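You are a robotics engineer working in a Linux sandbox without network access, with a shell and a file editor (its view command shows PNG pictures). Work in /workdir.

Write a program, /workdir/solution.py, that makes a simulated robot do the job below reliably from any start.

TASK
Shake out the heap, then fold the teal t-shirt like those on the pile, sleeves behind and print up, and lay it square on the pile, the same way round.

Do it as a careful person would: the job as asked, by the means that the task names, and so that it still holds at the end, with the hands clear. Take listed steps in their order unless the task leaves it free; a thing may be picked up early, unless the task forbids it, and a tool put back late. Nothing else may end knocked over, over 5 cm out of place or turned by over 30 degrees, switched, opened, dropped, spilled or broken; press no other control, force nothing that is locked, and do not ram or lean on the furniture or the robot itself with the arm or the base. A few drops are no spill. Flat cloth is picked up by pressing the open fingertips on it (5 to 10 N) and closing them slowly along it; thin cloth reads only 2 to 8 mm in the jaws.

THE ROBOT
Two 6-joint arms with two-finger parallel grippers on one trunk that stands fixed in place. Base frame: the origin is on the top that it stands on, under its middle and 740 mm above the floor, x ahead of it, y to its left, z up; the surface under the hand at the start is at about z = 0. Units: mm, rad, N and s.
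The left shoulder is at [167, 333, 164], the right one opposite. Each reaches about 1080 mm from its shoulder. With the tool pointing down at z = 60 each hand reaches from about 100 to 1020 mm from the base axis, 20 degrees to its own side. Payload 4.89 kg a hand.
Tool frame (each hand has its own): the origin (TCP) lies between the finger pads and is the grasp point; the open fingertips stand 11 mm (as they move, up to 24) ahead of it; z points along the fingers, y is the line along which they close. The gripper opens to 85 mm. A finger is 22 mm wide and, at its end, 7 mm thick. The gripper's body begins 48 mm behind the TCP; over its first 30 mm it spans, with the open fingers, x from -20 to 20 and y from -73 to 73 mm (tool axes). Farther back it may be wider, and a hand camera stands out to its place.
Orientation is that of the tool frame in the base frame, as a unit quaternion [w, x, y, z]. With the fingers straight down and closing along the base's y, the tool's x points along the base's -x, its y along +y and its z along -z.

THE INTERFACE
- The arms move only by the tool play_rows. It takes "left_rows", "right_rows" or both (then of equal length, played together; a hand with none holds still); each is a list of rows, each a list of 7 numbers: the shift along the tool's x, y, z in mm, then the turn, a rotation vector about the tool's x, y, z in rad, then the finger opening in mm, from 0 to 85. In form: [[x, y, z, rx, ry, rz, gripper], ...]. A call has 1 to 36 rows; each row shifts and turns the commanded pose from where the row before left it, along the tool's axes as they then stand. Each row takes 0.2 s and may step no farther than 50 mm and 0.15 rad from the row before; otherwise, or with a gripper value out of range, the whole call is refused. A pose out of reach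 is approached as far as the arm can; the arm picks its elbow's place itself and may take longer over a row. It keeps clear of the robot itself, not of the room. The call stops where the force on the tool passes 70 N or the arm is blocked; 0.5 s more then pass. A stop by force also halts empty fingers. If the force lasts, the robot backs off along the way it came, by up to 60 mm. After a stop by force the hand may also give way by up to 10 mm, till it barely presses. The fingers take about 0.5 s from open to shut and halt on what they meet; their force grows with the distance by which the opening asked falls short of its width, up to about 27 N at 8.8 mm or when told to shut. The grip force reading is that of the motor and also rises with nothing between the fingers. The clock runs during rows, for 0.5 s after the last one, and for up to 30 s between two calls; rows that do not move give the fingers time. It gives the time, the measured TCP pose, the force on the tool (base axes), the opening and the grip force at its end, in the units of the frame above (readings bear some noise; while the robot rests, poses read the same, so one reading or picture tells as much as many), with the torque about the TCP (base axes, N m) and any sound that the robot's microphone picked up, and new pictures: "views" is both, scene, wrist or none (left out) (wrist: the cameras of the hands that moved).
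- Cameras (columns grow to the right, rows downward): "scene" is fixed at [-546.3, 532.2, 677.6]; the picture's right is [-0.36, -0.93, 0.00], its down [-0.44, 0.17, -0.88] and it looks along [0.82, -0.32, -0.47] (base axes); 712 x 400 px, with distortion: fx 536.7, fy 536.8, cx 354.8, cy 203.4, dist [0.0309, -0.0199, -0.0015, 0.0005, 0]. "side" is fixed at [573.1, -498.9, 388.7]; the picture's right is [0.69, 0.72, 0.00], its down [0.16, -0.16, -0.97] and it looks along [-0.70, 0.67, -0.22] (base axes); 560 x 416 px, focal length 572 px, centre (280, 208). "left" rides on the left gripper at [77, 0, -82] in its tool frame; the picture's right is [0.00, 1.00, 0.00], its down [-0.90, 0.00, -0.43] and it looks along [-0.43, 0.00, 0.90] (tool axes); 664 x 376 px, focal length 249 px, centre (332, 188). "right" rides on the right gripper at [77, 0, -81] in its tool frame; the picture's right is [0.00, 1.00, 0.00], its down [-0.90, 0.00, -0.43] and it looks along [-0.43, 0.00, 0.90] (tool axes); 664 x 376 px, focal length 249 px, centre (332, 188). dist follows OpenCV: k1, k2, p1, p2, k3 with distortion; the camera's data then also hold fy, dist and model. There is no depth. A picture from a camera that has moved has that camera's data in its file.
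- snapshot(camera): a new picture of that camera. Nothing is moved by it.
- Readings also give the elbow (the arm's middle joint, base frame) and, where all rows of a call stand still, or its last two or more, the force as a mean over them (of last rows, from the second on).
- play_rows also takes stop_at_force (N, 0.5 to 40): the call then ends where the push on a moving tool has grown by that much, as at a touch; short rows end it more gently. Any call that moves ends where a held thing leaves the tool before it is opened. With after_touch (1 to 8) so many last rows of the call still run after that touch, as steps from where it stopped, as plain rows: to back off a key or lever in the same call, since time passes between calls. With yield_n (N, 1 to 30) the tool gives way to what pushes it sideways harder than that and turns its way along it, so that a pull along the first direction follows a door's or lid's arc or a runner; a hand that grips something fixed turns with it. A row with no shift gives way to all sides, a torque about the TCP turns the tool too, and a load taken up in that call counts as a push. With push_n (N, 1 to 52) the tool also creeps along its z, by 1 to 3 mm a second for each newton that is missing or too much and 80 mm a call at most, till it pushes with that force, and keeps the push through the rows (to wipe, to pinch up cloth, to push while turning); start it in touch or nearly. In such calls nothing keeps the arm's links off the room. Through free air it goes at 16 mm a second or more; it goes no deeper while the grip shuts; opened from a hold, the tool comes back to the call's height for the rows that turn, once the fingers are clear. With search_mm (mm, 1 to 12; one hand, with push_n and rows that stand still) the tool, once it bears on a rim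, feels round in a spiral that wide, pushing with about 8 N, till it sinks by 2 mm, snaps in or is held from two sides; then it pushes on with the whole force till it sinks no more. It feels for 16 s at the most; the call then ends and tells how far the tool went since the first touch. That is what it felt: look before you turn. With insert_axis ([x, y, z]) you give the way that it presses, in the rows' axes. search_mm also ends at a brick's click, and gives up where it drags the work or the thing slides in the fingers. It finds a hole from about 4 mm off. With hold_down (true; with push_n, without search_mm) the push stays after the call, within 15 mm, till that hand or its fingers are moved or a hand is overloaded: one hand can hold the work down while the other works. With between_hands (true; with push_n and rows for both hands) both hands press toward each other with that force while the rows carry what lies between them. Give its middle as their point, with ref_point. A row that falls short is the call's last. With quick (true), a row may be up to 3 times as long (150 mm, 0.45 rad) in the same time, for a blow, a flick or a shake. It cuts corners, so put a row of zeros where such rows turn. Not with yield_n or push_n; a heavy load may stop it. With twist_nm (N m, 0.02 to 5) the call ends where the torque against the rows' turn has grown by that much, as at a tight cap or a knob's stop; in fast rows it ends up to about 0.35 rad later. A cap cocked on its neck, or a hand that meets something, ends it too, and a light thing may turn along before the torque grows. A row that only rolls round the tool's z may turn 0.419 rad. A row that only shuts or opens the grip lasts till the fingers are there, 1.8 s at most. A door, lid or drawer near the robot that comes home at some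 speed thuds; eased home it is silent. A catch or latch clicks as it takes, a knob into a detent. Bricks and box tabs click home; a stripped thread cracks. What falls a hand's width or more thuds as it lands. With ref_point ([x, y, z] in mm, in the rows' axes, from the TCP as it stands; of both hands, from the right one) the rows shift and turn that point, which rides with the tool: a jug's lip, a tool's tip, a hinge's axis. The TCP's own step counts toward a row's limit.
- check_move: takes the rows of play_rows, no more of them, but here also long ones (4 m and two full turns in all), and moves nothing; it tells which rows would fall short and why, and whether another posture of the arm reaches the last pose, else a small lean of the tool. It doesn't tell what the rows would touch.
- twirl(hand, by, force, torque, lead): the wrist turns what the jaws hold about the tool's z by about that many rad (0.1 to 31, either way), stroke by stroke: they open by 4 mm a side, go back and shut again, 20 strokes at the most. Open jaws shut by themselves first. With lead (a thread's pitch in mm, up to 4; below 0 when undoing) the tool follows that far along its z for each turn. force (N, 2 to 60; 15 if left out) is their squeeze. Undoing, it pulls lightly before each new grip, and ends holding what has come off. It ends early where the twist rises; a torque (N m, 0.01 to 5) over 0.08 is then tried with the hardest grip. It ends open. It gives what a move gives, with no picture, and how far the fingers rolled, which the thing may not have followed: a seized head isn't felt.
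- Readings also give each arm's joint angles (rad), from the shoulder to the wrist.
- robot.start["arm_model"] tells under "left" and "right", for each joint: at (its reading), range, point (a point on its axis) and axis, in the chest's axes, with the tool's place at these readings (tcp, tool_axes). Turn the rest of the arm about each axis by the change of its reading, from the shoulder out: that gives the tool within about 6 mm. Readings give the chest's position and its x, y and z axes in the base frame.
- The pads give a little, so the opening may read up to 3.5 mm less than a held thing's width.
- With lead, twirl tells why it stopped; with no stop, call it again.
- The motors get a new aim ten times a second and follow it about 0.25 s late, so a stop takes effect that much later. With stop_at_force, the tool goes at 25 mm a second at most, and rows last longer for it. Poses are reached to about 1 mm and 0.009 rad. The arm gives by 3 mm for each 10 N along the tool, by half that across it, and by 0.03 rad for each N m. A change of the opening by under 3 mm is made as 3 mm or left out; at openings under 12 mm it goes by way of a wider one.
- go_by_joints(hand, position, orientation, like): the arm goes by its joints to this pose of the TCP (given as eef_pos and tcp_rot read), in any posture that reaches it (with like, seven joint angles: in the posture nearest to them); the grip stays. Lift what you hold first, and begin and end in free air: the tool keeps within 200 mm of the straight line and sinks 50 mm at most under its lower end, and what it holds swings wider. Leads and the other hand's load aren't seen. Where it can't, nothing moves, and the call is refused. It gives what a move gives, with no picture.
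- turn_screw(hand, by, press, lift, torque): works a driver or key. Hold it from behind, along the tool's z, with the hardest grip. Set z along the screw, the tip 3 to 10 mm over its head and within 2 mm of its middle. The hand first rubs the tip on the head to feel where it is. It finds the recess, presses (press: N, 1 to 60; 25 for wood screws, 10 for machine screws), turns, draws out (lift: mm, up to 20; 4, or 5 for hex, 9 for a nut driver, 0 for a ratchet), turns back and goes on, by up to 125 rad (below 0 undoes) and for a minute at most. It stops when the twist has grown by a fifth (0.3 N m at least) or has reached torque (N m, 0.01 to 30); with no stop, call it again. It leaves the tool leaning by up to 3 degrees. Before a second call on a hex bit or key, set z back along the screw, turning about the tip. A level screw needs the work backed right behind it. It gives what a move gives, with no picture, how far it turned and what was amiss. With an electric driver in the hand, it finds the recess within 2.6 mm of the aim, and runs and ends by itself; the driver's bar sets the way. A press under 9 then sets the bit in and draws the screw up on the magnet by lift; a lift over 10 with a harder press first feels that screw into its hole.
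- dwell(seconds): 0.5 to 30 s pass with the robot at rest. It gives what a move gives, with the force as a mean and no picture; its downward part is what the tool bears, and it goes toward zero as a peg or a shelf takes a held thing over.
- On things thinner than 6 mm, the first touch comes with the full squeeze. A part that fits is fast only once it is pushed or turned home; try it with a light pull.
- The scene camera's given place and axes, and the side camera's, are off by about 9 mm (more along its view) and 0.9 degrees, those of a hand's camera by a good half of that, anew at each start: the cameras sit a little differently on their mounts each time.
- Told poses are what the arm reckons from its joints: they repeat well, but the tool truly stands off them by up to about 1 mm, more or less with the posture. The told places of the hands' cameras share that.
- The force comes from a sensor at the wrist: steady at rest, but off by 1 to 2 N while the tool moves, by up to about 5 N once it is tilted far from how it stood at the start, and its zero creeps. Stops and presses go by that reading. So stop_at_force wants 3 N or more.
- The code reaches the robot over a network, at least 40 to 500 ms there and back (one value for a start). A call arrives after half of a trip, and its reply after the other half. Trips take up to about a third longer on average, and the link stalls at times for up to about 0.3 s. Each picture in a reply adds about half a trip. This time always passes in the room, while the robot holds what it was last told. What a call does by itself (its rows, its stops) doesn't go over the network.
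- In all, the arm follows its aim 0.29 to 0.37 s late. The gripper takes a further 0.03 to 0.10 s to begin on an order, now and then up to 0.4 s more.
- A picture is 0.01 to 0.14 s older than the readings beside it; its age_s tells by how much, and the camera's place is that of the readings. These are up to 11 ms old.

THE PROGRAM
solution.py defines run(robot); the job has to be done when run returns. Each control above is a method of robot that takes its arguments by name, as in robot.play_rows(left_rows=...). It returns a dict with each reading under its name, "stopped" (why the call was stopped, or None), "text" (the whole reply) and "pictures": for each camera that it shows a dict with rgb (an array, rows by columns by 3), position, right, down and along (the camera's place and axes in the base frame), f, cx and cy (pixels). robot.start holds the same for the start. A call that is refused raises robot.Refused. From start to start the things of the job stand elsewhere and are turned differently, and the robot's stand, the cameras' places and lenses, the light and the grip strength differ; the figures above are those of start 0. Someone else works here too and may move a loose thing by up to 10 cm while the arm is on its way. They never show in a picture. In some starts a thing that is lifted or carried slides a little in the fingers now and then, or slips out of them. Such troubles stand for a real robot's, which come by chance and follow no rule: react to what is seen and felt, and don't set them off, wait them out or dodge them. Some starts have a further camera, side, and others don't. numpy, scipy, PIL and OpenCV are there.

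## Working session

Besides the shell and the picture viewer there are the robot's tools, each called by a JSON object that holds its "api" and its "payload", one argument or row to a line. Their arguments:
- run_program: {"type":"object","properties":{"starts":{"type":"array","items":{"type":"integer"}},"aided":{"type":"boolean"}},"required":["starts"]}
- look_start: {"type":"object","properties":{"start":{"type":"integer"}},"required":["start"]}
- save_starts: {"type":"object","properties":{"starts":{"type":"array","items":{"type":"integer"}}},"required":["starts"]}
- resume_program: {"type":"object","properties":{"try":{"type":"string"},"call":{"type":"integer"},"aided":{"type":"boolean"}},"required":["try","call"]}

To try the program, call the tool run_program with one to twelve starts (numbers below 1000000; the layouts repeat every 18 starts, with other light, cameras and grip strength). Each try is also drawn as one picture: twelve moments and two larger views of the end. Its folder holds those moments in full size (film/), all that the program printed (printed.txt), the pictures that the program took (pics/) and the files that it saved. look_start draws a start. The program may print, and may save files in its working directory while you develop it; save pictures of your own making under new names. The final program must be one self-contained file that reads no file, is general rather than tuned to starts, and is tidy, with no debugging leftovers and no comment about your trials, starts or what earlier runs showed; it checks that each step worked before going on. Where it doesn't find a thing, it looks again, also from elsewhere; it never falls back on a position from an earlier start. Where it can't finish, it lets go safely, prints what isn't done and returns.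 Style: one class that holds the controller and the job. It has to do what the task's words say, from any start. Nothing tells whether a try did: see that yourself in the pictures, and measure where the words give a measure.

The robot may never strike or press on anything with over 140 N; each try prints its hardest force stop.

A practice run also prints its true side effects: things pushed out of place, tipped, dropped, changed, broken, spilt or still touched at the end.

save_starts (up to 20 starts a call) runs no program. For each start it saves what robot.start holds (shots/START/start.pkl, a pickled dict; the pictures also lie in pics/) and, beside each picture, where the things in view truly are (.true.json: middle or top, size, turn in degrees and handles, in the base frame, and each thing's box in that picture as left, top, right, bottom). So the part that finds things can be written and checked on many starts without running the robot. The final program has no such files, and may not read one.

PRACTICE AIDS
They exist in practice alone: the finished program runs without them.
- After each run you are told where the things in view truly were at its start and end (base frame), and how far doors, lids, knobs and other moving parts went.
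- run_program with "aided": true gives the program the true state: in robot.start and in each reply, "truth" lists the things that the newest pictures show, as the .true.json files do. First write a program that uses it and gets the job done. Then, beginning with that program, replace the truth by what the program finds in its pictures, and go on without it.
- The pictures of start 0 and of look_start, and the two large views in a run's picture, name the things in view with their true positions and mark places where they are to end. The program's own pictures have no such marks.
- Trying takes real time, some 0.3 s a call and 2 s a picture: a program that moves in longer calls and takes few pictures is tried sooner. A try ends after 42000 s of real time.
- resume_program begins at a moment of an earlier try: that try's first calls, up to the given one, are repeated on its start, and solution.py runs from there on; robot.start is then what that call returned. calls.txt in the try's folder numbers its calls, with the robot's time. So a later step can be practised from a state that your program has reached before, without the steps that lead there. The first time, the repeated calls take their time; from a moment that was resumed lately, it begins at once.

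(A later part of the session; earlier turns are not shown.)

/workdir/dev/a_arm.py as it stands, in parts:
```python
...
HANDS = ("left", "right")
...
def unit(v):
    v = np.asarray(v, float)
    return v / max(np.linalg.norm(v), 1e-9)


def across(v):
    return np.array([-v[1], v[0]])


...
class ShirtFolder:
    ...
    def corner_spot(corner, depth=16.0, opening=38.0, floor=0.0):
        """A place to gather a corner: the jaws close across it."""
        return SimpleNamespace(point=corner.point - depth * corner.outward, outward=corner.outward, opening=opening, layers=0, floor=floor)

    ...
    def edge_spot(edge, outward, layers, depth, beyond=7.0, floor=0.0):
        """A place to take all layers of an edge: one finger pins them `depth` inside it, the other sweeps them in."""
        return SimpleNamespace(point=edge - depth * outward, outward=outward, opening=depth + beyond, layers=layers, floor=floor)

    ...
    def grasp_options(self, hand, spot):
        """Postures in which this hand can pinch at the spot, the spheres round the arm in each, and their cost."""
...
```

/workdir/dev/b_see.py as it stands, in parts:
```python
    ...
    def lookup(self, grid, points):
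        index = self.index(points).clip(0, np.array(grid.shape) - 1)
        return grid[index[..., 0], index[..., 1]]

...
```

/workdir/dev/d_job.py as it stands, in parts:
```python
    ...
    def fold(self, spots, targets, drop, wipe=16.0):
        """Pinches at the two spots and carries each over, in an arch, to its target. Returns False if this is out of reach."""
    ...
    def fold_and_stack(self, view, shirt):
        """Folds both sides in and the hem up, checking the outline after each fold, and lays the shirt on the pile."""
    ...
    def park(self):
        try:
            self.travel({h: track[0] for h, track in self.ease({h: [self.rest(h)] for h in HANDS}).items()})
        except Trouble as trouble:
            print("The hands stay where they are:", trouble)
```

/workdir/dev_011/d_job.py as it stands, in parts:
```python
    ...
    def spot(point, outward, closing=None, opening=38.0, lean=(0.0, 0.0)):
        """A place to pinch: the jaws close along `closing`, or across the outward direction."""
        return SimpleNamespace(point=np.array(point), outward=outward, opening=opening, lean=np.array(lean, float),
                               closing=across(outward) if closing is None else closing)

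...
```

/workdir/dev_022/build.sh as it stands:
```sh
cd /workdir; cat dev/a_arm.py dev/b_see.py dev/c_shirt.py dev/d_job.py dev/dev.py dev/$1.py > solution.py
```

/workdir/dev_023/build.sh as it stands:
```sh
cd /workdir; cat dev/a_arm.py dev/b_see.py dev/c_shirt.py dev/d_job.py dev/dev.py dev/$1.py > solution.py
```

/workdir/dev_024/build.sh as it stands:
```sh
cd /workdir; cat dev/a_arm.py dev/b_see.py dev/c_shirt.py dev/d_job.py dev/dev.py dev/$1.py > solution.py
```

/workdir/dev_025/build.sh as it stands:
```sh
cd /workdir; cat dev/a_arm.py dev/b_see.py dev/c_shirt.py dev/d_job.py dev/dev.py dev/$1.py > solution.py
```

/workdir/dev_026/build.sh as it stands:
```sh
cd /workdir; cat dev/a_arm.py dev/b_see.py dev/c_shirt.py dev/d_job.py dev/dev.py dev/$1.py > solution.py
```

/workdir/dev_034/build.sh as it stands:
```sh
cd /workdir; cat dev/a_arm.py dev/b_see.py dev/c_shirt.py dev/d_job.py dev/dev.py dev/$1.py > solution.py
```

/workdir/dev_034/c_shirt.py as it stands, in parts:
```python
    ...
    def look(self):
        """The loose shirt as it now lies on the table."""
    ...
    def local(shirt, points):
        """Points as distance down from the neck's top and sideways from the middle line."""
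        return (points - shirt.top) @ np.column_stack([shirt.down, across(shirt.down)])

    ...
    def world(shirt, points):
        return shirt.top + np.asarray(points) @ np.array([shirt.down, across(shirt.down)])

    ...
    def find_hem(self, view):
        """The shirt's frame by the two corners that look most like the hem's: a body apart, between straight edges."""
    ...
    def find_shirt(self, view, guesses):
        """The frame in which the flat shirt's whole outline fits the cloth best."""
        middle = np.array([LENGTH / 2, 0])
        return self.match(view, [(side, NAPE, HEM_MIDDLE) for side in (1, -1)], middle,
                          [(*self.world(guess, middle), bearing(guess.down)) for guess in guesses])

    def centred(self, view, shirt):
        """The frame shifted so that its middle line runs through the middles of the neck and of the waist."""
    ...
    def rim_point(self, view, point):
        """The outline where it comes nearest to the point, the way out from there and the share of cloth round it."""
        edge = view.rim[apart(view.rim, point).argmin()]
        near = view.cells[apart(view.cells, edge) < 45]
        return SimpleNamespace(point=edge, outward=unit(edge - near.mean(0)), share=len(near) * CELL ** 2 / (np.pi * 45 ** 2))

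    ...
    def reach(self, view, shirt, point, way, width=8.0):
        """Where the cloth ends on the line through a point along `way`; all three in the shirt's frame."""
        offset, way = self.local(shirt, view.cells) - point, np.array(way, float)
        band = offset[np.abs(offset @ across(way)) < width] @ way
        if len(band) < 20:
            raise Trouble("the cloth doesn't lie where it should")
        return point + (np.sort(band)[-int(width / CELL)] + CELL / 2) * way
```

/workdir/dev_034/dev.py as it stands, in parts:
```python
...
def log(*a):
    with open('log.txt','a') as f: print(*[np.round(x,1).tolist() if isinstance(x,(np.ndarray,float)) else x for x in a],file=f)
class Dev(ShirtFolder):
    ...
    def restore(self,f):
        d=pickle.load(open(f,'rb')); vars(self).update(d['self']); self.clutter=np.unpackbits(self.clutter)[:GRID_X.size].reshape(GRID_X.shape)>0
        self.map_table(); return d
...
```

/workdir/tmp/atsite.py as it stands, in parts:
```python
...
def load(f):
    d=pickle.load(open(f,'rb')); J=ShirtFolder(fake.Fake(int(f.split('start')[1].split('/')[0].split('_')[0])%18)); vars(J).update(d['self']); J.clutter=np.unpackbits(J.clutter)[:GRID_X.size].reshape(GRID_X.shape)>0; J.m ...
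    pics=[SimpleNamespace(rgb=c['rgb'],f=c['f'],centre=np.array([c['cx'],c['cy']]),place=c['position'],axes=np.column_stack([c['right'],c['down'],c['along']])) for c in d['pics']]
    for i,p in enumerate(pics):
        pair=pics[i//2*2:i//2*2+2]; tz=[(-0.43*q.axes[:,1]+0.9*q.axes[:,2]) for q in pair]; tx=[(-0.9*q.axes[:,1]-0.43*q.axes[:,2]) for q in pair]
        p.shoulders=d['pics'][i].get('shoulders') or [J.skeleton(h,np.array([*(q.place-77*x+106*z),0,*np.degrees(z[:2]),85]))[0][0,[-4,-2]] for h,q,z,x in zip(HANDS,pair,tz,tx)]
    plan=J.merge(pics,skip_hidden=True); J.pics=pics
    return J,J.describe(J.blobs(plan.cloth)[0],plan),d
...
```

```bash
cd /workdir; sh dev/build.sh x1; cat tmp/dry3.py; cd tmp; time timeout 550 python3 dry3.py kafbp 0,3,10,16 2>&1 | tail -60
```

```text
import sys; A=sys.argv[1:]; sys.argv=['x']; sys.path.insert(0,'/workdir/tmp')
from dry2 import *
TEE=np.array([(122,274),(205,222),(199,178),(484,173),(484,-173),(199,-178),(205,-222),(122,-274)],float)
def tee(J,end,go,uv=TEE):
    sh=NS(top=np.array(end)+122*np.array(go),down=-np.array(go)); v=mkview(J,sh.top,bearing(sh.down),uv); return v,sh,J.find_cuffs(v,sh)
Dev.stretch=lambda J,line:556
_lo=Dev.lay_out
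def lay_out(J,v,c,end=None,go=(1,0),*a,**k):
    ok=_lo(J,v,c,end,go,*a,**k)
    if ok: J.info+=' go%d'%bearing(go); J.lastlay=(end,np.array(go))
    return ok
Dev.lay_out=lay_out
def lay(J,r,name,src,flip,up,uv=TEE):
    v,sh,c=tee(J,*src,uv); J.lastlay=None
    step(J,r,name,lambda:J.lay_by_cuffs(v,c,flip,up)); return J.lastlay
def unf(J,r,src):
    v,sh,c=tee(J,*src); fl=NS(crease={s:J.world(sh,(122,90*s)) for s in (1,-1)},edges={s:J.world(sh,(220,90*s)) for s in (1,-1)})
    step(J,r,'unfold',lambda:J.unfold(fl))
if __name__=='__main__':
  for s in map(int,A[1].split(',')):
    r,J=setup(s); sh=J.site; print('\ns',s,'site',J.site.top,round(bearing(J.site.down)),'free',*[round(float(J.lookup(J.free,J.landmark(sh,CUFF,k)))) for k in (1,-1)],end='')
    far=(np.array([min(J.wall-65,680),J.middle]),heading(0))
    if 'k' in A[0]: site=lay(J,r,'AK',far,True,True); site and unf(J,r,site)
    if 'a' in A[0]: a=lay(J,r,'AF',far,False,True); a and unf(J,r,a); a and lay(J,r,'>site',a,True,True,TEMPL)
    if 'c' in A[0]:
        c=lay(J,r,'BK',far,False,False); c and lay(J,r,'>site',c,True,True)
        c=lay(J,r,'BF',far,True,False); c and unf(J,r,c); c and lay(J,r,'>site',c,True,True,TEMPL)
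    suite(J,r,A[0])
    if 'x' in A[0]:
        Dev.closeup=lambda J,t:None; step(J,r,'pat',lambda:pat(J)); step(J,r,'clear',lambda:J.draw_out([J.corner_spot(NS(point=J.pile.centre-10*J.pile.axis,outward=J.pile.axis),0,50,72)]))
  print()

s 0 site [162. 140.] -6 free 5 4 AK: rl0/0 w35 t44 z82,82>12/16 go174[376] unfold: lr0/0>13/16 AF: lr0/0 w0 t70 z82,82>0/0 go0[417] unfold: rl0/0>3/5 >site: rl0/0 w35 t44 z82,82>13/14 go174[376] fold+1: lr0/22>21/27 fold-1: rl22/0>20/19 half: lr0/0>29/12 pile: lr0/0 w0 t45 z101,101 L-10 0,-10,0|0,-10,0 0,0,0|0,0,0 r28[218]
s 3 site [130. 260.] -30 free 23 162 AK: rl0/0 w0 t70 z43,82>0/0 go150[376] unfold: lr0/0>14/13 AF: lr0/0 w0 t70 z82,43>0/0 go0[416] unfold: rl0/0>6/4 >site: rl0/0 w0 t70 z43,82>0/0 go150[376] fold+1: lr22/0>19/19 fold-1: rl0/6>22/8 half: lr0/0>23/17 pile: lr0/0 w0 t45 z99,99 L-20 0,-20,0|0,-18,3 0,0,0|0,0,3 r30[217]
s 10 site [170. 124.] -30 free 24 90 AK: rl0/0 w0 t68 z42,82>0/1 go150[391] unfold: lr0/0>7/10 AF: lr0/0 w0 t70 z82,43>0/0 go0[406] unfold: rl0/0>4/6 >site: rl0/0 w7 t44 z82,31>6/7 go-166[376] fold+1: rl6/21>20/20 fold-1: rl0/0>19/19 half: lr0/0>19/19 pile: lr0/0 w0 t44 z98,98 L30 -5,28,-1|8,26,5 -7,40,2|11,39,13 r1[218]
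s 16 site [178. 140.] -20 free 21 36 AK: rl0/0 w4 t43 z31,82>3/2 go160[391] unfold: lr0/0>9/13 AF: lr0/0 w0 t70 z43,43>0/0 go0[408] unfold: rl0/0>9/4 >site: rl0/0 w4 t43 z31,82>1/4 go160[376] fold+1: lr22/0>20/19 fold-1: rl22/0>20/19 half: lr0/0>5/9 pile: lr0/0 w0 t45 z102,102 L30 0,29,0|0,29,0 0,40,1|4,42,5 r0[218]
real	0m24.343s
user	0m23.115s
sys	0m1.412s
```

```bash
cd /workdir; cat dev/sh.py; cat tmp/atsite.py; U1=520 RES=1.4 COLS=4 python3 dev/sh.py 035:252:8,9,10,11 035:270:8,9,10,11; grep -E '^(>>|dump|misfit|edges|PINCH|TROUBLE|placing|END|block)' runs/035_start252/log.txt | tail -28 | cut -c1-220
```

```text
"""usage: sh.py 023:74:8,9 ... ; shoulder region in the site's frame"""
import sys,glob,pickle,numpy as np,cv2,os
sys.path.insert(0,'/workdir/dev'); import looks
ims=[]; res=float(os.environ.get('RES',1.5)); U1=int(os.environ.get('U1',290))
for a in sys.argv[1:]:
    r,s,ks=a.split(':')
    for k in ks.split(','):
        d=pickle.load(open(f'/workdir/runs/{r}_start{s}/look{int(k):02d}.pkl','rb')); S=d['self']['site']; ac=np.array([-S.down[1],S.down[0]])
        U,V=np.meshgrid(np.arange(-50,U1,res),np.arange(-300,300,res),indexing='ij'); P=np.dstack([S.top+U[...,None]*S.down+V[...,None]*ac,3+0*U])
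        best=np.full(U.shape,1e9); out=np.zeros(U.shape+(3,),'f4')
        for c in d['pics']:
            D=P-c['position']; dep=np.maximum(D@c['along'],1); u=D@c['right']/dep; v=D@c['down']/dep; col=c['cx']+c['f']*u-.5; row=c['cy']+c['f']*v-.5; H,W=c['rgb'].shape[:2]
            ok=(col>0)&(col<W-1)&(row>0)&(row<H-1)&((v<0.13)|((np.abs(u)<0.27)&(v<0.62))|(v<0.13+0.62*(np.abs(u)-0.62)))
            im=cv2.remap(c['rgb'].astype('f4'),col.astype('f4'),row.astype('f4'),cv2.INTER_CUBIC); t=ok&(im[...,1]>1.5*im[...,0])
            if t.sum()<50: continue
            im=im/np.median(im[t][:,1])*150; cost=np.where(ok,np.linalg.norm(D,axis=-1),1e8); m=cost<best; out[m]=im[m]; best=np.minimum(best,cost)
        im=((out-60)*1.5).clip(0,255).astype(np.uint8); px=lambda p:(int(((np.array(p[:2])-S.top)@ac+300)/res),int(((np.array(p[:2])-S.top)@S.down+50)/res))
        for t in d.get('truth') or []:
            if t['name']=='teal t-shirt': cv2.circle(im,px(t['neck']),3,(255,0,255),1)
        for p in d.get('marks',[]): cv2.drawMarker(im,px(p),(255,255,0),cv2.MARKER_CROSS,7)
        for l in d.get('lines',[]): cv2.polylines(im,[np.array([px(p) for p in l])],True,(255,0,0),1)
        cv2.putText(im,f"{s}:{k} {d['label']}",(2,12),0,.45,(0,0,0),1); ims.append(im)
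looks.montage(ims,int(os.environ.get('COLS',4)),'/workdir/tmp/m.png')
import sys,glob,pickle,numpy as np,os
sys.path.insert(0,'/workdir/dev'); os.chdir('/workdir/tmp')
exec(''.join(open('/workdir/dev/'+f).read() for f in ('a_arm.py','b_see.py','c_shirt.py','d_job.py')))
import fake
def load(f):
    d=pickle.load(open(f,'rb')); J=ShirtFolder(fake.Fake(int(f.split('start')[1].split('/')[0].split('_')[0])%18)); vars(J).update(d['self']); J.clutter=np.unpackbits(J.clutter)[:GRID_X.size].reshape(GRID_X.shape)>0; J.map_table()
    pics=[SimpleNamespace(rgb=c['rgb'],f=c['f'],centre=np.array([c['cx'],c['cy']]),place=c['position'],axes=np.column_stack([c['right'],c['down'],c['along']])) for c in d['pics']]
    for i,p in enumerate(pics):
        pair=pics[i//2*2:i//2*2+2]; tz=[(-0.43*q.axes[:,1]+0.9*q.axes[:,2]) for q in pair]; tx=[(-0.9*q.axes[:,1]-0.43*q.axes[:,2]) for q in pair]
        p.shoulders=d['pics'][i].get('shoulders') or [J.skeleton(h,np.array([*(q.place-77*x+106*z),0,*np.degrees(z[:2]),85]))[0][0,[-4,-2]] for h,q,z,x in zip(HANDS,pair,tz,tx)]
    plan=J.merge(pics,skip_hidden=True); J.pics=pics
    return J,J.describe(J.blobs(plan.cloth)[0],plan),d
if __name__=='__main__':
  for r in sys.argv[1:]:
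    for dd in sorted(glob.glob(f'/workdir/runs/{r}_start*'),key=lambda d:int(d.split('start')[1])%18):
        L=[l for l in open(dd+'/log.txt') if l.startswith(('run','dump'))]
        for f in sorted(glob.glob(dd+'/look*.pkl')):
            d=pickle.load(open(f,'rb'))
            if not d['label'].startswith('unfold'): continue
            J,v,d=load(f); hem=J.find_hem(v)
            if not hem or not J.at_site(hem): continue
            s=J.find_shirt(v,[hem]); o=J.misfit(v,s); c=J.centred(v,s); k=int(f[-6:-4]); i=[j for j,l in enumerate(L) if l.startswith('dump %d '%k)][0]; run=[l for l in L[:i] if l.startswith('run')][-1].strip()
            print(dd[-6:].split('t')[-1],'L%d'%(int(dd.split('start')[1])%18),k,J.site.top,round(bearing(J.site.down)),'|',run,'| cuffmid',J.local(J.site,J.world(s,(120,0))).round()-[120,0],'hem',J.local(J.site,J.world(s,(484,0))).round()-[484,0],'mm',o.missing_middle,'top',round(J.local(s,v.rim)[:,0].min()))
PINCH ('left', [353, 331, 0, -5, 0, 0, 0]) ('right', [636, 261, 0, -5, 13, -1, 0])
dump 9 fold
misfit ['left'] 2092.0 672.0 0.0
edges [100, 98, 97, 95, 93] [-129, -265, -172, -172, -172]
misfit ['left'] 2092.0 672.0 0.0
edges [100, 98, 97, 95, 93] [-129, -265, -172, -172, -172]
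>> fold_side
PINCH ('right', [317, -66, 0, -17, 21, -6, 0]) ('left', [598, -31, 0, -5, 0, 0, 0])
dump 10 fold
misfit ['left', 'right'] 800.0 800.0 484.0
edges [100, 98, 97, 95, 91] [-109, -107, -100, -98, -95]
misfit ['left', 'right'] 800.0 800.0 484.0
edges [100, 98, 97, 95, 91] [-109, -107, -100, -98, -95]
>> fold_half
PINCH ('left', [623, 182, 0, -95, 0, 0, 0]) ('right', [605, 41, 0, 85, 0, 0, 0])
dump 11 half
misfit ['left', 'right', 'length'] 1768.0 1768.0 864.0
edges [106, 102, 105] [-117, -101, -96]
block 232.3 216.6 1.0 [[-14.1, 25.0], [0.4, -53.0], [132.1, -57.2], [118.3, 50.0]] [7.8, -9.3] 35.0
placing rise -0.6 printed 0.99 fill 0.99 ext [-115.0, 114.0, -102.0, 102.0] mark [-71.8, 5.4] turn 0.3
misfit ['left', 'right', 'length'] 1768.0 1768.0 864.0
edges [106, 102, 105] [-117, -101, -96]
block 232.3 216.6 1.0 [[-14.1, 25.0], [0.4, -53.0], [132.1, -57.2], [118.3, 50.0]] [7.8, -9.3] 35.0
>> put_on_pile
PINCH ('left', [347, 215, 0, -95, 0, 0, 0]) ('right', [339, 63, 0, 85, 0, 0, 0])
placing rise 24.5 printed 1.11 fill 0.95 ext [-108.0, 124.0, -109.0, 118.0] mark [-51.8, 6.6] turn -0.0
dump 12 end
END a top 100.0 corners [[-107.6, -93.2], [100.0, -102.0], [110.9, 111.2], [-103.5, 104.4]] [77.0, 65.0, 63.0, 88.0] hem [[125.2, 71.9], [106.7, -42.8]] neck [121.2, 8.4] 60.0
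```

View /workdir/tmp/m.png

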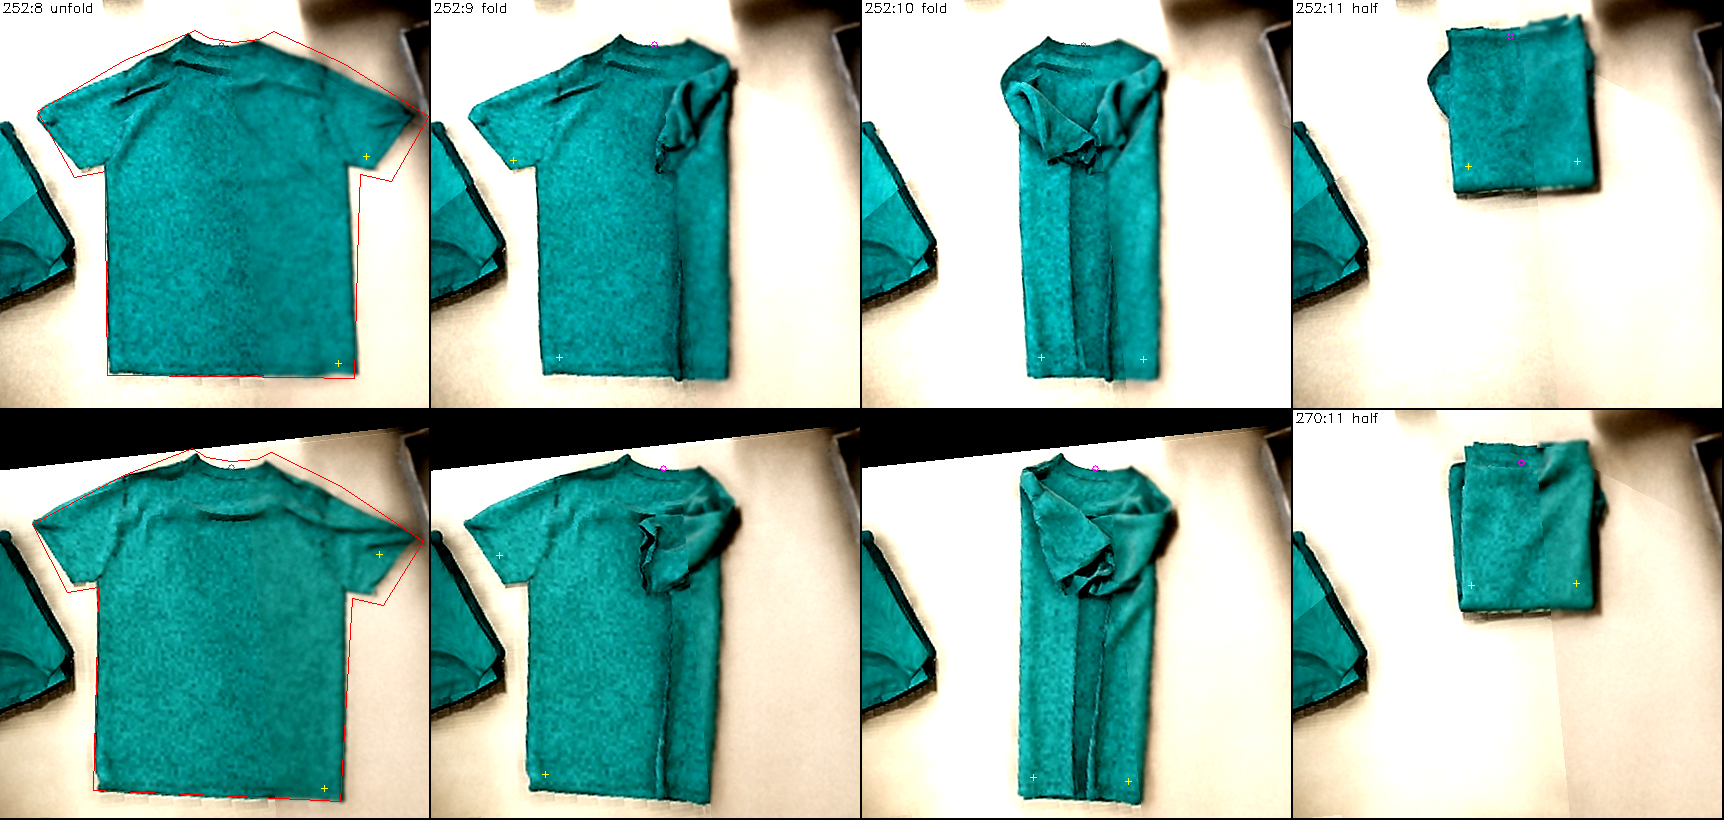

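```bash
cd /workdir/tmp; cat > cuffopt.py <<'E'
import sys; sys.argv=['x']+sys.argv[1:]
from atsite import *
for f in sys.argv[1:]:
    r,s,k=f.split(':')
    J,v,d=load(f'/workdir/runs/{r}_start{s}/look{int(k):02d}.pkl')
    hem=J.find_hem(v); sh=J.centred(v,J.find_shirt(v,[hem]))
    for side in (1,-1):
        u,w=(J.local(sh,v.rim)*[1,side]).T; i=(w-0.2*u).argmax(); cuff=u[i]; out=side*across(sh.down); tip=J.rim_point(v,v.rim[i])
        def show(name,spot):
            o=[J.grasp_options(h,spot) for h in HANDS]
            print('   ',name,J.local(sh,spot.point).round(),'free',round(float(J.lookup(J.free,spot.point))),[(len(x[0]),x[0][x[3].argmin()][3:6].round().tolist() if len(x[0]) else None) for x in o])
        print(f,side,'cuff',round(cuff),round(w[i]),'free',J.lookup(J.free,tip.point))
        for pl in (14,36):
          for ins in (0,12):
            show(f'edge+{pl} in{ins}',J.edge_spot(J.world(sh,J.reach(v,sh,(cuff+pl,0),(0,side)))-ins*out,out,2,26-min(ins/2,8)))
        for dep,op in ((16,38),(24,50),(32,60)): show(f'corner{dep}',J.corner_spot(tip,dep,op))
        for back in (25,40,55,70):
            e=J.world(sh,J.reach(v,sh,(cuff+10,side*(w[i]-back)),(-1,0))); n=unit(-0.86*sh.down+0.52*out)
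            show(f'seam{back}',J.edge_spot(e,n,2,26)); show(f'seamU{back}',J.edge_spot(e,-sh.down,2,26))
E
python3 cuffopt.py 035:252:8 035:270:8
```

```text
035:252:8 1 cuff 122 260 free -1.0
    edge+14 in0 [136. 230.] free 33 [(0, None), (0, None)]
    edge+14 in12 [136. 224.] free 39 [(0, None), (0, None)]
    edge+36 in0 [158. 212.] free 57 [(0, None), (0, None)]
    edge+36 in12 [158. 206.] free 63 [(6, [-5.0, -22.0, 2.0]), (8, [-17.0, 6.0, -2.0])]
    corner16 [124. 244.] free 15 [(0, None), (0, None)]
    corner24 [125. 236.] free 23 [(4, [92.0, -2.0, 36.0]), (4, [92.0, -2.0, 36.0])]
    corner32 [126. 228.] free 31 [(10, [92.0, -1.0, 24.0]), (12, [92.0, -1.0, 12.0])]
    seam25 [119. 222.] free 36 [(0, None), (0, None)]
    seamU25 [123. 235.] free 25 [(0, None), (0, None)]
    seam40 [111. 207.] free 47 [(0, None), (0, None)]
    seamU40 [115. 220.] free 37 [(0, None), (9, [85.0, 1.0, 13.0])]
    seam55 [106. 192.] free 60 [(0, None), (1, [66.0, 9.0, 20.0])]
    seamU55 [110. 205.] free 49 [(0, None), (9, [85.0, 1.0, 13.0])]
    seam70 [ 99. 177.] free 73 [(0, None), (7, [54.0, 8.0, 11.0])]
    seamU70 [103. 190.] free 61 [(2, [-83.0, -3.0, 22.0]), (14, [85.0, 0.0, 6.0])]
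035:252:8 -1 cuff 111 267 free 21.362797
    edge+14 in0 [ 125. -235.] free 45 [(0, None), (0, None)]
    edge+14 in12 [ 125. -229.] free 49 [(0, None), (0, None)]
    edge+36 in0 [ 147. -219.] free 49 [(0, None), (0, None)]
    edge+36 in12 [ 147. -213.] free 55 [(2, [-17.0, 21.0, -6.0]), (2, [-17.0, 21.0, -6.0])]
    corner16 [ 113. -251.] free 36 [(14, [-103.0, -5.0, -23.0]), (13, [77.0, -5.0, -23.0])]
    corner24 [ 115. -243.] free 43 [(17, [-103.0, -3.0, -12.0]), (16, [77.0, -3.0, -12.0])]
    corner32 [ 116. -235.] free 50 [(19, [-103.0, -0.0, -0.0]), (18, [77.0, 0.0, 0.0])]
    seam25 [ 112. -228.] free 56 [(25, [-64.0, 0.0, -0.0]), (35, [116.0, -0.0, 0.0])]
    seamU25 [ 116. -242.] free 43 [(34, [-95.0, -0.0, -0.0]), (34, [85.0, 0.0, 0.0])]
    seam40 [ 105. -213.] free 72 [(26, [-64.0, 0.0, -0.0]), (36, [116.0, -0.0, 0.0])]
    seamU40 [ 108. -227.] free 59 [(39, [-95.0, -0.0, -0.0]), (39, [85.0, 0.0, 0.0])]
    seam55 [  98. -198.] free 89 [(26, [-64.0, 0.0, -0.0]), (36, [116.0, -0.0, 0.0])]
    seamU55 [ 101. -212.] free 76 [(38, [-95.0, -0.0, -0.0]), (38, [85.0, 0.0, 0.0])]
    seam70 [  92. -183.] free 104 [(26, [-64.0, 0.0, -0.0]), (36, [116.0, -0.0, 0.0])]
    seamU70 [  96. -197.] free 92 [(39, [-95.0, -0.0, -0.0]), (39, [85.0, 0.0, 0.0])]
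035:270:8 1 cuff 107 258 free 3.0
    edge+14 in0 [121. 229.] free 36 [(0, None), (0, None)]
    edge+14 in12 [121. 223.] free 41 [(0, None), (0, None)]
    edge+36 in0 [143. 210.] free 59 [(2, [-20.0, -21.0, 8.0]), (2, [-20.0, -21.0, 8.0])]
    edge+36 in12 [143. 204.] free 65 [(19, [-8.0, 0.0, -0.0]), (20, [-8.0, 0.0, -0.0])]
    corner16 [112. 243.] free 19 [(2, [96.0, -4.0, 36.0]), (2, [96.0, -4.0, 36.0])]
    corner24 [114. 235.] free 26 [(10, [-84.0, -1.0, 12.0]), (10, [96.0, -1.0, 12.0])]
    corner32 [116. 227.] free 34 [(14, [-84.0, -1.0, 12.0]), (17, [96.0, -0.0, 0.0])]
    seam25 [115. 220.] free 42 [(0, None), (0, None)]
    seamU25 [119. 233.] free 30 [(2, [94.0, -1.0, 22.0]), (4, [94.0, -1.0, 13.0])]
    seam40 [109. 205.] free 54 [(0, None), (1, [62.0, 10.0, 20.0])]
    seamU40 [113. 218.] free 41 [(2, [-86.0, -1.0, 22.0]), (13, [82.0, 2.0, 13.0])]
    seam55 [104. 190.] free 66 [(0, None), (15, [50.0, 0.0, 0.0])]
    seamU55 [108. 203.] free 53 [(2, [-86.0, -1.0, 22.0]), (21, [82.0, 0.0, 0.0])]
    seam70 [ 99. 175.] free 79 [(1, [38.0, -17.0, -14.0]), (27, [50.0, 0.0, 0.0])]
    seamU70 [103. 188.] free 66 [(2, [-86.0, -1.0, 22.0]), (23, [82.0, 0.0, 0.0])]
035:270:8 -1 cuff 111 275 free 21.362797
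    edge+14 in0 [ 125. -243.] free 43 [(0, None), (0, None)]
    edge+14 in12 [ 125. -237.] free 48 [(0, None), (0, None)]
    edge+36 in0 [ 147. -227.] free 46 [(0, None), (0, None)]
    edge+36 in12 [ 147. -221.] free 51 [(2, [-20.0, 21.0, -8.0]), (2, [-20.0, 21.0, -8.0])]
    corner16 [ 114. -259.] free 35 [(10, [-108.0, -7.0, -23.0]), (10, [72.0, -7.0, -23.0])]
    corner24 [ 115. -251.] free 39 [(12, [-108.0, -7.0, -23.0]), (12, [72.0, -7.0, -23.0])]
    corner32 [ 117. -243.] free 46 [(14, [-108.0, -4.0, -11.0]), (14, [72.0, -4.0, -11.0])]
    seam25 [ 112. -236.] free 55 [(25, [-67.0, 0.0, -0.0]), (35, [-67.0, 0.0, -0.0])]
    seamU25 [ 116. -250.] free 41 [(33, [-98.0, -0.0, -0.0]), (33, [82.0, 0.0, 0.0])]
    seam40 [ 104. -221.] free 72 [(26, [-67.0, 0.0, -0.0]), (36, [113.0, -0.0, 0.0])]
    seamU40 [ 107. -235.] free 58 [(39, [-98.0, -0.0, -0.0]), (37, [82.0, 0.0, 0.0])]
    seam55 [  96. -206.] free 88 [(26, [-67.0, 0.0, -0.0]), (36, [113.0, -0.0, 0.0])]
    seamU55 [  99. -220.] free 75 [(39, [-98.0, -0.0, -0.0]), (39, [82.0, 0.0, 0.0])]
    seam70 [  88. -191.] free 105 [(27, [-67.0, 0.0, -0.0]), (36, [113.0, -0.0, 0.0])]
    seamU70 [  91. -205.] free 92 [(39, [-98.0, -0.0, -0.0]), (39, [82.0, 0.0, 0.0])]
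```

```bash
cd /workdir; cat > dev/x8.py <<'E'
VARIANT='corner'
def fold_side(self, view, shirt, side):
    log('>> fold_side'); self.label='fold'
    u, v = (self.local(shirt, view.rim) * [1, side]).T
    tip, hem, outward = (v - 0.2 * u).argmax(), u[(v + 1.5 * u).argmax()], side * across(shirt.down)
    edge = lambda point, way: self.world(shirt, self.reach(view, shirt, point, way))
    if VARIANT=='corner':
        sleeve = [self.corner_spot(self.rim_point(view, view.rim[tip]), depth, opening) for depth, opening in ((30, 58), (42, 66))]
    else:
        sleeve = [self.edge_spot(edge((u[tip] + 10, side * (v[tip] - back)), (-1, 0)), -shirt.down, 2, 26) for back in (30, 45, 60)]
    hems = [self.edge_spot(edge((place, 0), (0, side)) - inset * outward, outward, 2, 26 - min(inset / 2, 8)) for inset in (0, 10, 20) for place in (hem - 22, hem - 50)]
    choices = [[spot for spot in spots if any(len(self.grasp_options(h, spot)[0]) for h in HANDS)][:4] for spots in (sleeve, hems)]
    for spots in itertools.product(*choices):
        targets = [self.world(shirt, self.local(shirt, spot.point) * [1, -1] + [0, side * (self.pile.width - less)]) for spot, less in zip(spots, (6, 25))]
        if self.fold(spots, targets, 14):
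            return True
    return False
Dev.fold_side=fold_side
def run(robot):
    J=Dev(robot); J.restore('/workdir/runs/035_start252/look08.pkl')
    try:
        v=J.look(); hem=J.find_hem(v); sh=J.centred(v,J.find_shirt(v,[hem]))
        J.put_on_pile=lambda *a:True; J.measure_pile=lambda *a:True
        J.fold_and_stack(v,sh)
    except Exception: log(traceback.format_exc()); print('CRASH')
    J.park()
E
sh dev/build.sh x8; python3 -c "
import pickle;print(pickle.load(open('runs/035_start252/look08.pkl','rb'))['call'])"; sed -n 110,117p runs/035_start252/calls.txt | cut -c1-150
```

```text
113
110 198.5 s check_move
111 200.9 s play_rows
112 201.3 s check_move
113 202.6 s play_rows
114 204.6 s play_rows
115 205.6 s check_move
116 205.6 s check_move
117 208.3 s play_rows
```

{"api": "resume_program", "payload": {
  "try": "035_start252",
  "call": 113,
  "aided": true
}}

```text
start 252: the program ran to its end; ended at 230 s after 19 calls; force stops 0; side effects: none; picture: runs/036_start252/film.png
truly, at the start (base frame, mm): teal t-shirt middle [126.0, 90.0, 35.0], its own corners (two of the hem, then the upper outer ends) [[207.0, 85.0, 2.0], [131.0, 67.0, 1.0], [109.0, 188.0, 1.0], [187.0, 17.0, 3.0]], the middle of its top edge [35.0, 143.0, 2.0], 17% lying open; washing tub middle [311.0, 527.0, 30.0], turned 12.0 degrees; boxed spool middle [440.0, 900.0, 315.0], turned 0.0 degrees; boxed spool middle [610.0, 903.0, 315.0], turned 0.0 degrees; boxed spool middle [355.0, 908.0, 315.0], turned 0.0 degrees; folded teal t-shirt middle [381.0, -218.0, 52.0], turned -70.0 degrees; folded teal t-shirt middle [392.0, -216.0, 31.0], turned -69.0 degrees; folded teal t-shirt middle [385.0, -210.0, 10.0], turned -72.0 degrees; boxed spool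 middle [270.0, 904.0, 315.0], turned 0.0 degrees
truly, at the end (base frame, mm): teal t-shirt middle [377.0, 86.0, 6.0], its own corners (two of the hem, then the upper outer ends) [[640.0, 125.0, 16.0], [614.0, -54.0, 4.0], [237.0, -121.0, 10.0], [281.0, 117.0, 19.0]], the middle of its top edge [166.0, 139.0, 2.0], 67% lying open; folded teal t-shirt middle [381.0, -218.0, 52.0], turned -70.0 degrees; folded teal t-shirt middle [392.0, -216.0, 31.0], turned -69.0 degrees; washing tub middle [311.0, 527.0, 30.0], turned 12.0 degrees; folded teal t-shirt middle [385.0, -210.0, 10.0], turned -72.0 degrees
CRASH
```

```bash
cd /workdir; cut -c1-260 runs/036_start252/log.txt | tail -40; U1=520 RES=1.2 COLS=4 python3 dev/sh.py 036:252:9,10
```

```text
hem (12, [152.0, 166.0], -6)
shirt [158.6, 165.3] -7 0.5
misfit [] 3628.0 808.0 0.0
misfit [] 3628.0 808.0 0.0
>> fold_side
#5 t=207.9 w=1205  l:[339.7,344.8,490.5,0.2,-24,0.1] F[0.2,0,-0.1] M[-0.05,-0.02,0.02] g25.7 r:[340.3,-35,489.9,0.1,-23.8,-0.1] F[-0.7,-1,-1.5] M[0.18,-0.04,-0.11] g26.5
   T [[655,288,2],[614,-61,4],[238,-117,9],[301,391,3]] [177,145,2] 0.9 22.0
PINCH ('right', [301, 378, 0, 93, -1, 24, 0]) ('left', [628, 261, 0, -5, 0, 0, 0])
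#8 t=210.6 w=1207  l:[629,276.6,81.4,-4.7,-0.3,-1.7] F[-0.5,-0.8,0.0] M[0.12,-0.06,0.02] g33.2 r:[300.3,378.6,80.5,93,-1.3,24.1] F[-3.4,0.3,-0.6] M[-0.04,-0.45,-0.23] g58.1
   T [[655,288,2],[614,-61,4],[238,-117,9],[301,391,3]] [177,145,2] 0.9 22.0
#9 t=214.9 w=1217 stopped in row 15 (right hand): the forc l:[629.9,277.1,2.2,-4.7,-0.2,-1.7] F[-0.7,0.7,0.5] M[-0.09,-0.1,0.01] g33.2 r:[302,377.8,2.6,93.1,-1.1,24.1] F[-2.3,-0.6,1.6] M[0.13,-0.37,-0.17] g58.1
   T [[655,288,2],[614,-61,4],[238,-117,9],[300,392,4]] [177,145,2] 0.9 22.0
#10 t=216.1 w=1225 stopped in row 1 (right hand): the force l:[629.9,277.1,2.3,-4.7,-0.2,-1.7] F[-0.7,0.1,0.9] M[-0.01,-0.1,0.02] g33.2 r:[302,377.8,2.5,93.1,-0.8,24.1] F[-2.4,-1.1,0.9] M[0.2,-0.38,-0.2] g58.1
   T [[655,288,2],[614,-61,4],[238,-117,9],[300,392,4]] [177,145,2] 0.9 22.0
#11 t=218.5 w=1248  l:[629.8,263.3,1.7,-4.7,-0.3,-6.2] F[0,1.3,6.4] M[0,-0.1,0.03] g5.1 r:[301.9,379.9,6.8,92.7,-1.4,24.0] F[-1.9,0.6,6.7] M[0.08,-0.48,-0.21] g4.1
   T [[652,264,2],[614,-56,4],[238,-117,10],[301,392,13]] [179,155,4] 0.9 28.0
#12 t=221.4 w=1282  l:[617.4,141.6,11,-4.8,1.5,20.0] F[1.2,0.3,-0.3] M[-0.11,0.18,0.06] g3.2 r:[278.7,112.5,11.6,93,1.2,19.7] F[-1.8,0.1,0.1] M[0.07,-0.26,-0.13] g4.1
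   T [[639,140,12],[614,-55,4],[237,-120,10],[277,125,17]] [166,139,2] 0.7 32.0
#13 t=223.2 w=1296  l:[616.4,125.6,60.7,-4.8,1.5,19.9] F[1.1,0.2,-0.8] M[-0.03,0.14,0.05] g29.2 r:[277.2,96.8,56.7,93,1.4,19.7] F[-1.8,-0.5,-0.5] M[0.07,-0.26,-0.14] g30.0
   T [[640,125,16],[614,-54,4],[237,-121,10],[280,117,20]] [166,139,2] 0.7 36.0
#15 t=225.7 w=1303  l:[449.8,293.9,490.7,-0.1,-8.9,0.2] F[0.1,-0.3,-0.7] M[0.04,0.01,-0.01] g85.3 r:[451,14.3,489.9,-0.2,-8.9,-0.1] F[-0.1,-0.4,-0.4] M[0.07,-0.02,-0.04] g84.8
   T [[640,125,16],[614,-54,4],[237,-121,10],[281,117,19]] [166,139,2] 0.7 36.0
#17 t=227.5 w=1305  l:[339.9,343.9,490,0.1,-23.9,-0.3] F[0.7,0.1,0.3] M[-0.04,0.01,0.01] g85.3 r:[339.8,-35.4,489.7,-0,-24,0.1] F[-1,-0.4,-0.5] M[0.1,-0.14,-0.05] g84.8
   T [[640,125,16],[614,-54,4],[237,-121,10],[281,117,19]] [166,139,2] 0.7 36.0
Traceback (most recent call last):
  File "solution.py", line 1568, in run
    J.fold_and_stack(v,sh)
    ~~~~~~~~~~~~~~~~^^^^^^
  File "solution.py", line 1305, in fold_and_stack
    view = self.look()
  File "solution.py", line 1489, in look
    self.last=[]; v=super().look(); self.dump(self.label,mask=np.packbits(v.mask),ink=v.ink); t=self.truth() or {}
                                    ~~~~~~~~~^^^^^^^^^^^^^^^^^^^^^^^^^^^^^^^^^^^^^^^^^^^^^^^
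  File "solution.py", line 1478, in dump
    pickle.dump(dict(pics=pics,truth=self.state.get('truth'),call=self.robot._n-1,label=label,self=keep,**extra),open('look%02d.pkl'%self.k,'wb')); log('dump',self.k,label); self.last=[]
    ~~~~~~~~~~~^^^^^^^^^^^^^^^^^^^^^^^^^^^^^^^^^^^^^^^^^^^^^^^^^^^^^^^^^^^^^^^^^^^^^^^^^^^^^^^^^^^^^^^^^^^^^^^^^^^^^^^^^^^^^^^^^^^^^^^^^^^^^^^^^^^
AttributeError: Can't get local object 'run.<locals>.<lambda>'

#19 t=229.7 w=1307  l:[418.7,440.5,380.2,0.3,-0.3,0.1] F[-0.9,-0.1,-0.3] M[0.01,-0.13,0.02] g85.3 r:[420.3,-359.4,379.6,0,-0.3,0.0] F[-0.5,-0.3,-0.6] M[0.04,-0.08,0.01] g84.8
   T [[640,125,16],[614,-54,4],[237,-121,10],[281,117,19]] [166,139,2] 0.7 36.0Traceback (most recent call last):
  File "/workdir/dev/sh.py", line 8, in <module>
    d=pickle.load(open(f'/workdir/runs/{r}_start{s}/look{int(k):02d}.pkl','rb')); S=d['self']['site']; ac=np.array([-S.down[1],S.down[0]])
EOFError: Ran out of input
```

```bash
cd /workdir; sed -i 's/J.put_on_pile=lambda \*a:True; J.measure_pile=lambda \*a:True/Dev.put_on_pile=lambda *a:True; Dev.measure_pile=lambda *a:True/' dev/x8.py; sh dev/build.sh x8; tail -8 solution.py
```

```text
def run(robot):
    J=Dev(robot); J.restore('/workdir/runs/035_start252/look08.pkl')
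    try:
        v=J.look(); hem=J.find_hem(v); sh=J.centred(v,J.find_shirt(v,[hem]))
        Dev.put_on_pile=lambda *a:True; Dev.measure_pile=lambda *a:True
        J.fold_and_stack(v,sh)
    except Exception: log(traceback.format_exc()); print('CRASH')
    J.park()
```

{"api": "resume_program", "payload": {
  "try": "035_start252",
  "call": 113,
  "aided": true
}}

```text
start 252: the program ran to its end; ended at 229 s after 19 calls; force stops 0; side effects: none; picture: runs/037_start252/film.png
truly, at the start (base frame, mm): teal t-shirt middle [126.0, 90.0, 35.0], its own corners (two of the hem, then the upper outer ends) [[207.0, 85.0, 2.0], [131.0, 67.0, 1.0], [109.0, 188.0, 1.0], [187.0, 17.0, 3.0]], the middle of its top edge [35.0, 143.0, 2.0], 17% lying open; washing tub middle [311.0, 527.0, 30.0], turned 12.0 degrees; boxed spool middle [440.0, 900.0, 315.0], turned 0.0 degrees; boxed spool middle [610.0, 903.0, 315.0], turned 0.0 degrees; boxed spool middle [355.0, 908.0, 315.0], turned 0.0 degrees; folded teal t-shirt middle [381.0, -218.0, 52.0], turned -70.0 degrees; folded teal t-shirt middle [392.0, -216.0, 31.0], turned -69.0 degrees; folded teal t-shirt middle [385.0, -210.0, 10.0], turned -72.0 degrees; boxed spool middle [270.0, 904.0, 315.0], turned 0.0 degrees
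truly, at the end (base frame, mm): teal t-shirt middle [379.0, 87.0, 5.0], its own corners (two of the hem, then the upper outer ends) [[639.0, 126.0, 18.0], [614.0, -56.0, 4.0], [238.0, -118.0, 10.0], [269.0, 122.0, 20.0]], the middle of its top edge [169.0, 144.0, 2.0], 65% lying open; folded teal t-shirt middle [381.0, -218.0, 52.0], turned -70.0 degrees; folded teal t-shirt middle [392.0, -216.0, 31.0], turned -69.0 degrees; washing tub middle [311.0, 527.0, 30.0], turned 12.0 degrees; folded teal t-shirt middle [385.0, -210.0, 10.0], turned -72.0 degrees
CRASH
```

```bash
cd /workdir; sed -i "s/^VARIANT='corner'/VARIANT='seam'/" dev/x8.py; sh dev/build.sh x8
```

```text
(no output)
```

{"api": "resume_program", "payload": {
  "try": "035_start252",
  "call": 113,
  "aided": true
}}

```text
start 252: the program ran to its end; ended at 229 s after 18 calls; force stops 0; side effects: none; picture: runs/038_start252/film.png
truly, at the start (base frame, mm): teal t-shirt middle [126.0, 90.0, 35.0], its own corners (two of the hem, then the upper outer ends) [[207.0, 85.0, 2.0], [131.0, 67.0, 1.0], [109.0, 188.0, 1.0], [187.0, 17.0, 3.0]], the middle of its top edge [35.0, 143.0, 2.0], 17% lying open; washing tub middle [311.0, 527.0, 30.0], turned 12.0 degrees; boxed spool middle [440.0, 900.0, 315.0], turned 0.0 degrees; boxed spool middle [610.0, 903.0, 315.0], turned 0.0 degrees; boxed spool middle [355.0, 908.0, 315.0], turned 0.0 degrees; folded teal t-shirt middle [381.0, -218.0, 52.0], turned -70.0 degrees; folded teal t-shirt middle [392.0, -216.0, 31.0], turned -69.0 degrees; folded teal t-shirt middle [385.0, -210.0, 10.0], turned -72.0 degrees; boxed spool middle [270.0, 904.0, 315.0], turned 0.0 degrees
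truly, at the end (base frame, mm): teal t-shirt middle [382.0, 93.0, 5.0], its own corners (two of the hem, then the upper outer ends) [[638.0, 134.0, 11.0], [615.0, -60.0, 4.0], [237.0, -118.0, 10.0], [264.0, 125.0, 16.0]], the middle of its top edge [169.0, 141.0, 2.0], 70% lying open; folded teal t-shirt middle [381.0, -218.0, 52.0], turned -70.0 degrees; folded teal t-shirt middle [392.0, -216.0, 31.0], turned -69.0 degrees; washing tub middle [311.0, 527.0, 30.0], turned 12.0 degrees; folded teal t-shirt middle [385.0, -210.0, 10.0], turned -72.0 degrees
CRASH
```

```bash
cd /workdir; for r in 037 038; do grep -E '^(>>|dump|misfit|edges|PINCH|TROUBLE|placing|END|block)' runs/${r}_start252/log.txt | uniq | cut -c1-200; done;  U1=520 RES=1.4 COLS=4 python3 dev/sh.py 037:252:9,10,11,12 038:252:9,10,11,12
```

```text
dump 9 unfold
misfit [] 3716.0 860.0 0.0
>> fold_side
PINCH ('right', [301, 378, 0, 93, -1, 24, 0]) ('left', [628, 262, 0, -5, 0, 0, 0])
dump 10 fold
misfit ['left'] 11724.0 10392.0 0.0
edges [57, 62, 67, 77, 83] [-138, -265, -173, -170, -170]
dump 9 unfold
misfit [] 3644.0 856.0 0.0
>> fold_side
PINCH ('right', [294, 376, 0, 97, -3, 22, 0]) ('left', [628, 261, 0, -5, 0, 0, 0])
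dump 10 fold
misfit ['left'] 6044.0 4836.0 0.0
edges [62, 74, 81, 93, 98] [-138, -265, -174, -172, -173]Traceback (most recent call last):
  File "/workdir/dev/sh.py", line 8, in <module>
    d=pickle.load(open(f'/workdir/runs/{r}_start{s}/look{int(k):02d}.pkl','rb')); S=d['self']['site']; ac=np.array([-S.down[1],S.down[0]])
                  ~~~~^^^^^^^^^^^^^^^^^^^^^^^^^^^^^^^^^^^^^^^^^^^^^^^^^^^^^^^^^
FileNotFoundError: [Errno 2] No such file or directory: '/workdir/runs/037_start252/look11.pkl'
```

```bash
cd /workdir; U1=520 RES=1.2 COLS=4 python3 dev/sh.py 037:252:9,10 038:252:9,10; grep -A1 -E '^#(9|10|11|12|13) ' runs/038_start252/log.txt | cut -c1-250
```

```text
#9 t=215.1 w=23  l:[630.2,278,0.8,-4.7,0,-1.7] F[-1.3,0.2,4.9] M[-0.04,-0.06,0.0] g31.6 r:[277.2,378.5,5.1,97.1,-1.4,21.8] F[-2.1,-0.5,1.3] M[0.07,-0.32,-0.13] g33.5
   T [[656,288,2],[614,-61,4],[238,-117,9],[301,392,2]] [177,145,2] 0.9 22.0
#10 t=217.5 w=58  l:[629.1,263.7,1.6,-4.7,-0.5,-6.1] F[0.3,0.5,6.7] M[-0.09,-0.2,0.03] g3.5 r:[292.1,377.5,5.5,97.4,3.3,21.5] F[-2.8,0.7,5.9] M[0,-0.26,-0.14] g2.4
   T [[650,262,4],[615,-60,3],[238,-117,10],[302,392,2]] [177,150,3] 0.9 22.0
#11 t=220.4 w=102  l:[617.3,140.9,11.3,-4.9,1.7,19.9] F[0.6,0.6,0.0] M[-0.12,0.07,0.03] g2.4 r:[271.1,116.6,12.4,97.3,1.7,20.1] F[-1.8,0.3,0.2] M[0.01,-0.24,-0.13] g2.4
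   T [[638,137,13],[615,-60,4],[238,-118,10],[260,132,10]] [170,142,2] 0.7 28.0
#12 t=222.2 w=120  l:[616.2,124.7,61,-4.9,1.7,19.9] F[0.6,0.4,-0.6] M[-0.04,0.04,0.03] g28.4 r:[270,100.1,57.7,97.3,1.7,20.1] F[-1.8,-0.1,-0.5] M[0,-0.23,-0.16] g28.4
   T [[638,134,11],[615,-60,4],[237,-118,10],[264,125,16]] [169,141,2] 0.7 31.0
```

View /workdir/tmp/m.png

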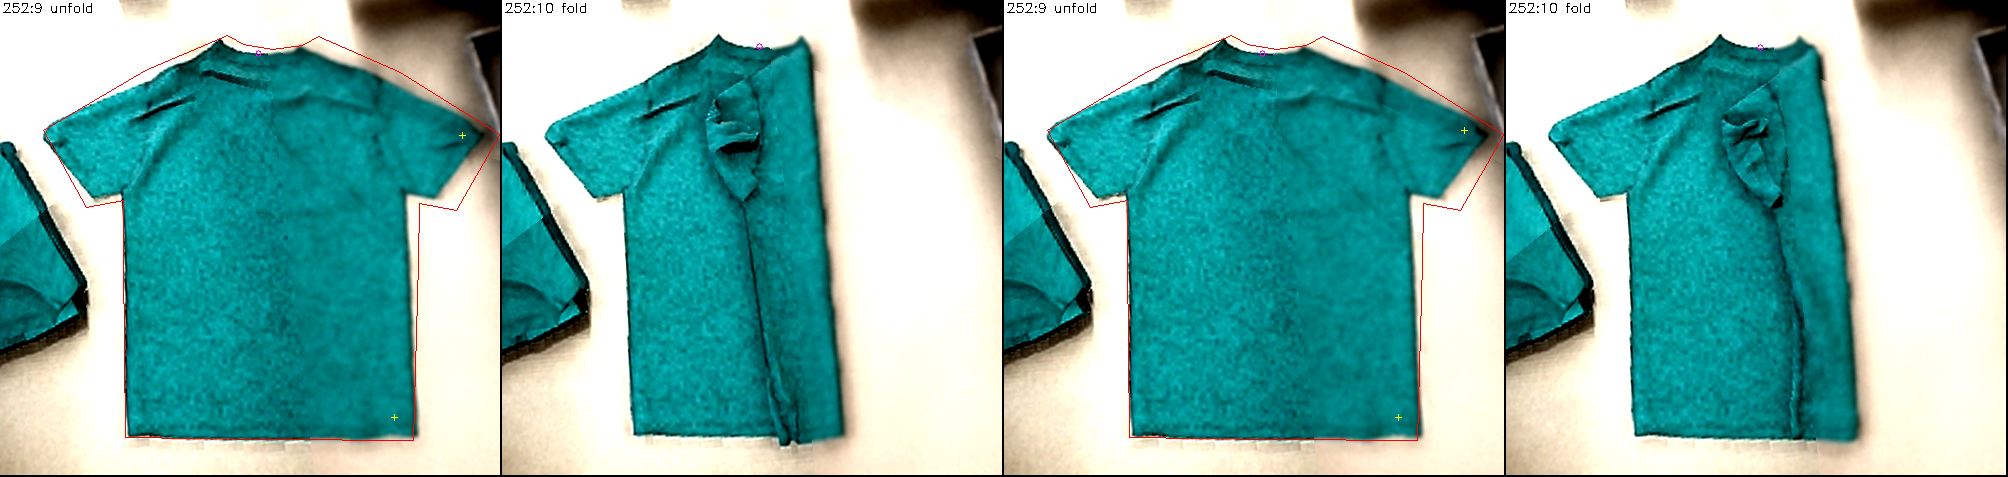

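```bash
cd /workdir; sed -i "s/zip(spots, (6, 25))/zip(spots, (62 if VARIANT=='seam' else 80, 25))/" dev/x8.py; sh dev/build.sh x8; grep -n "^VARIANT" solution.py
```

```text
1545:VARIANT='seam'
```

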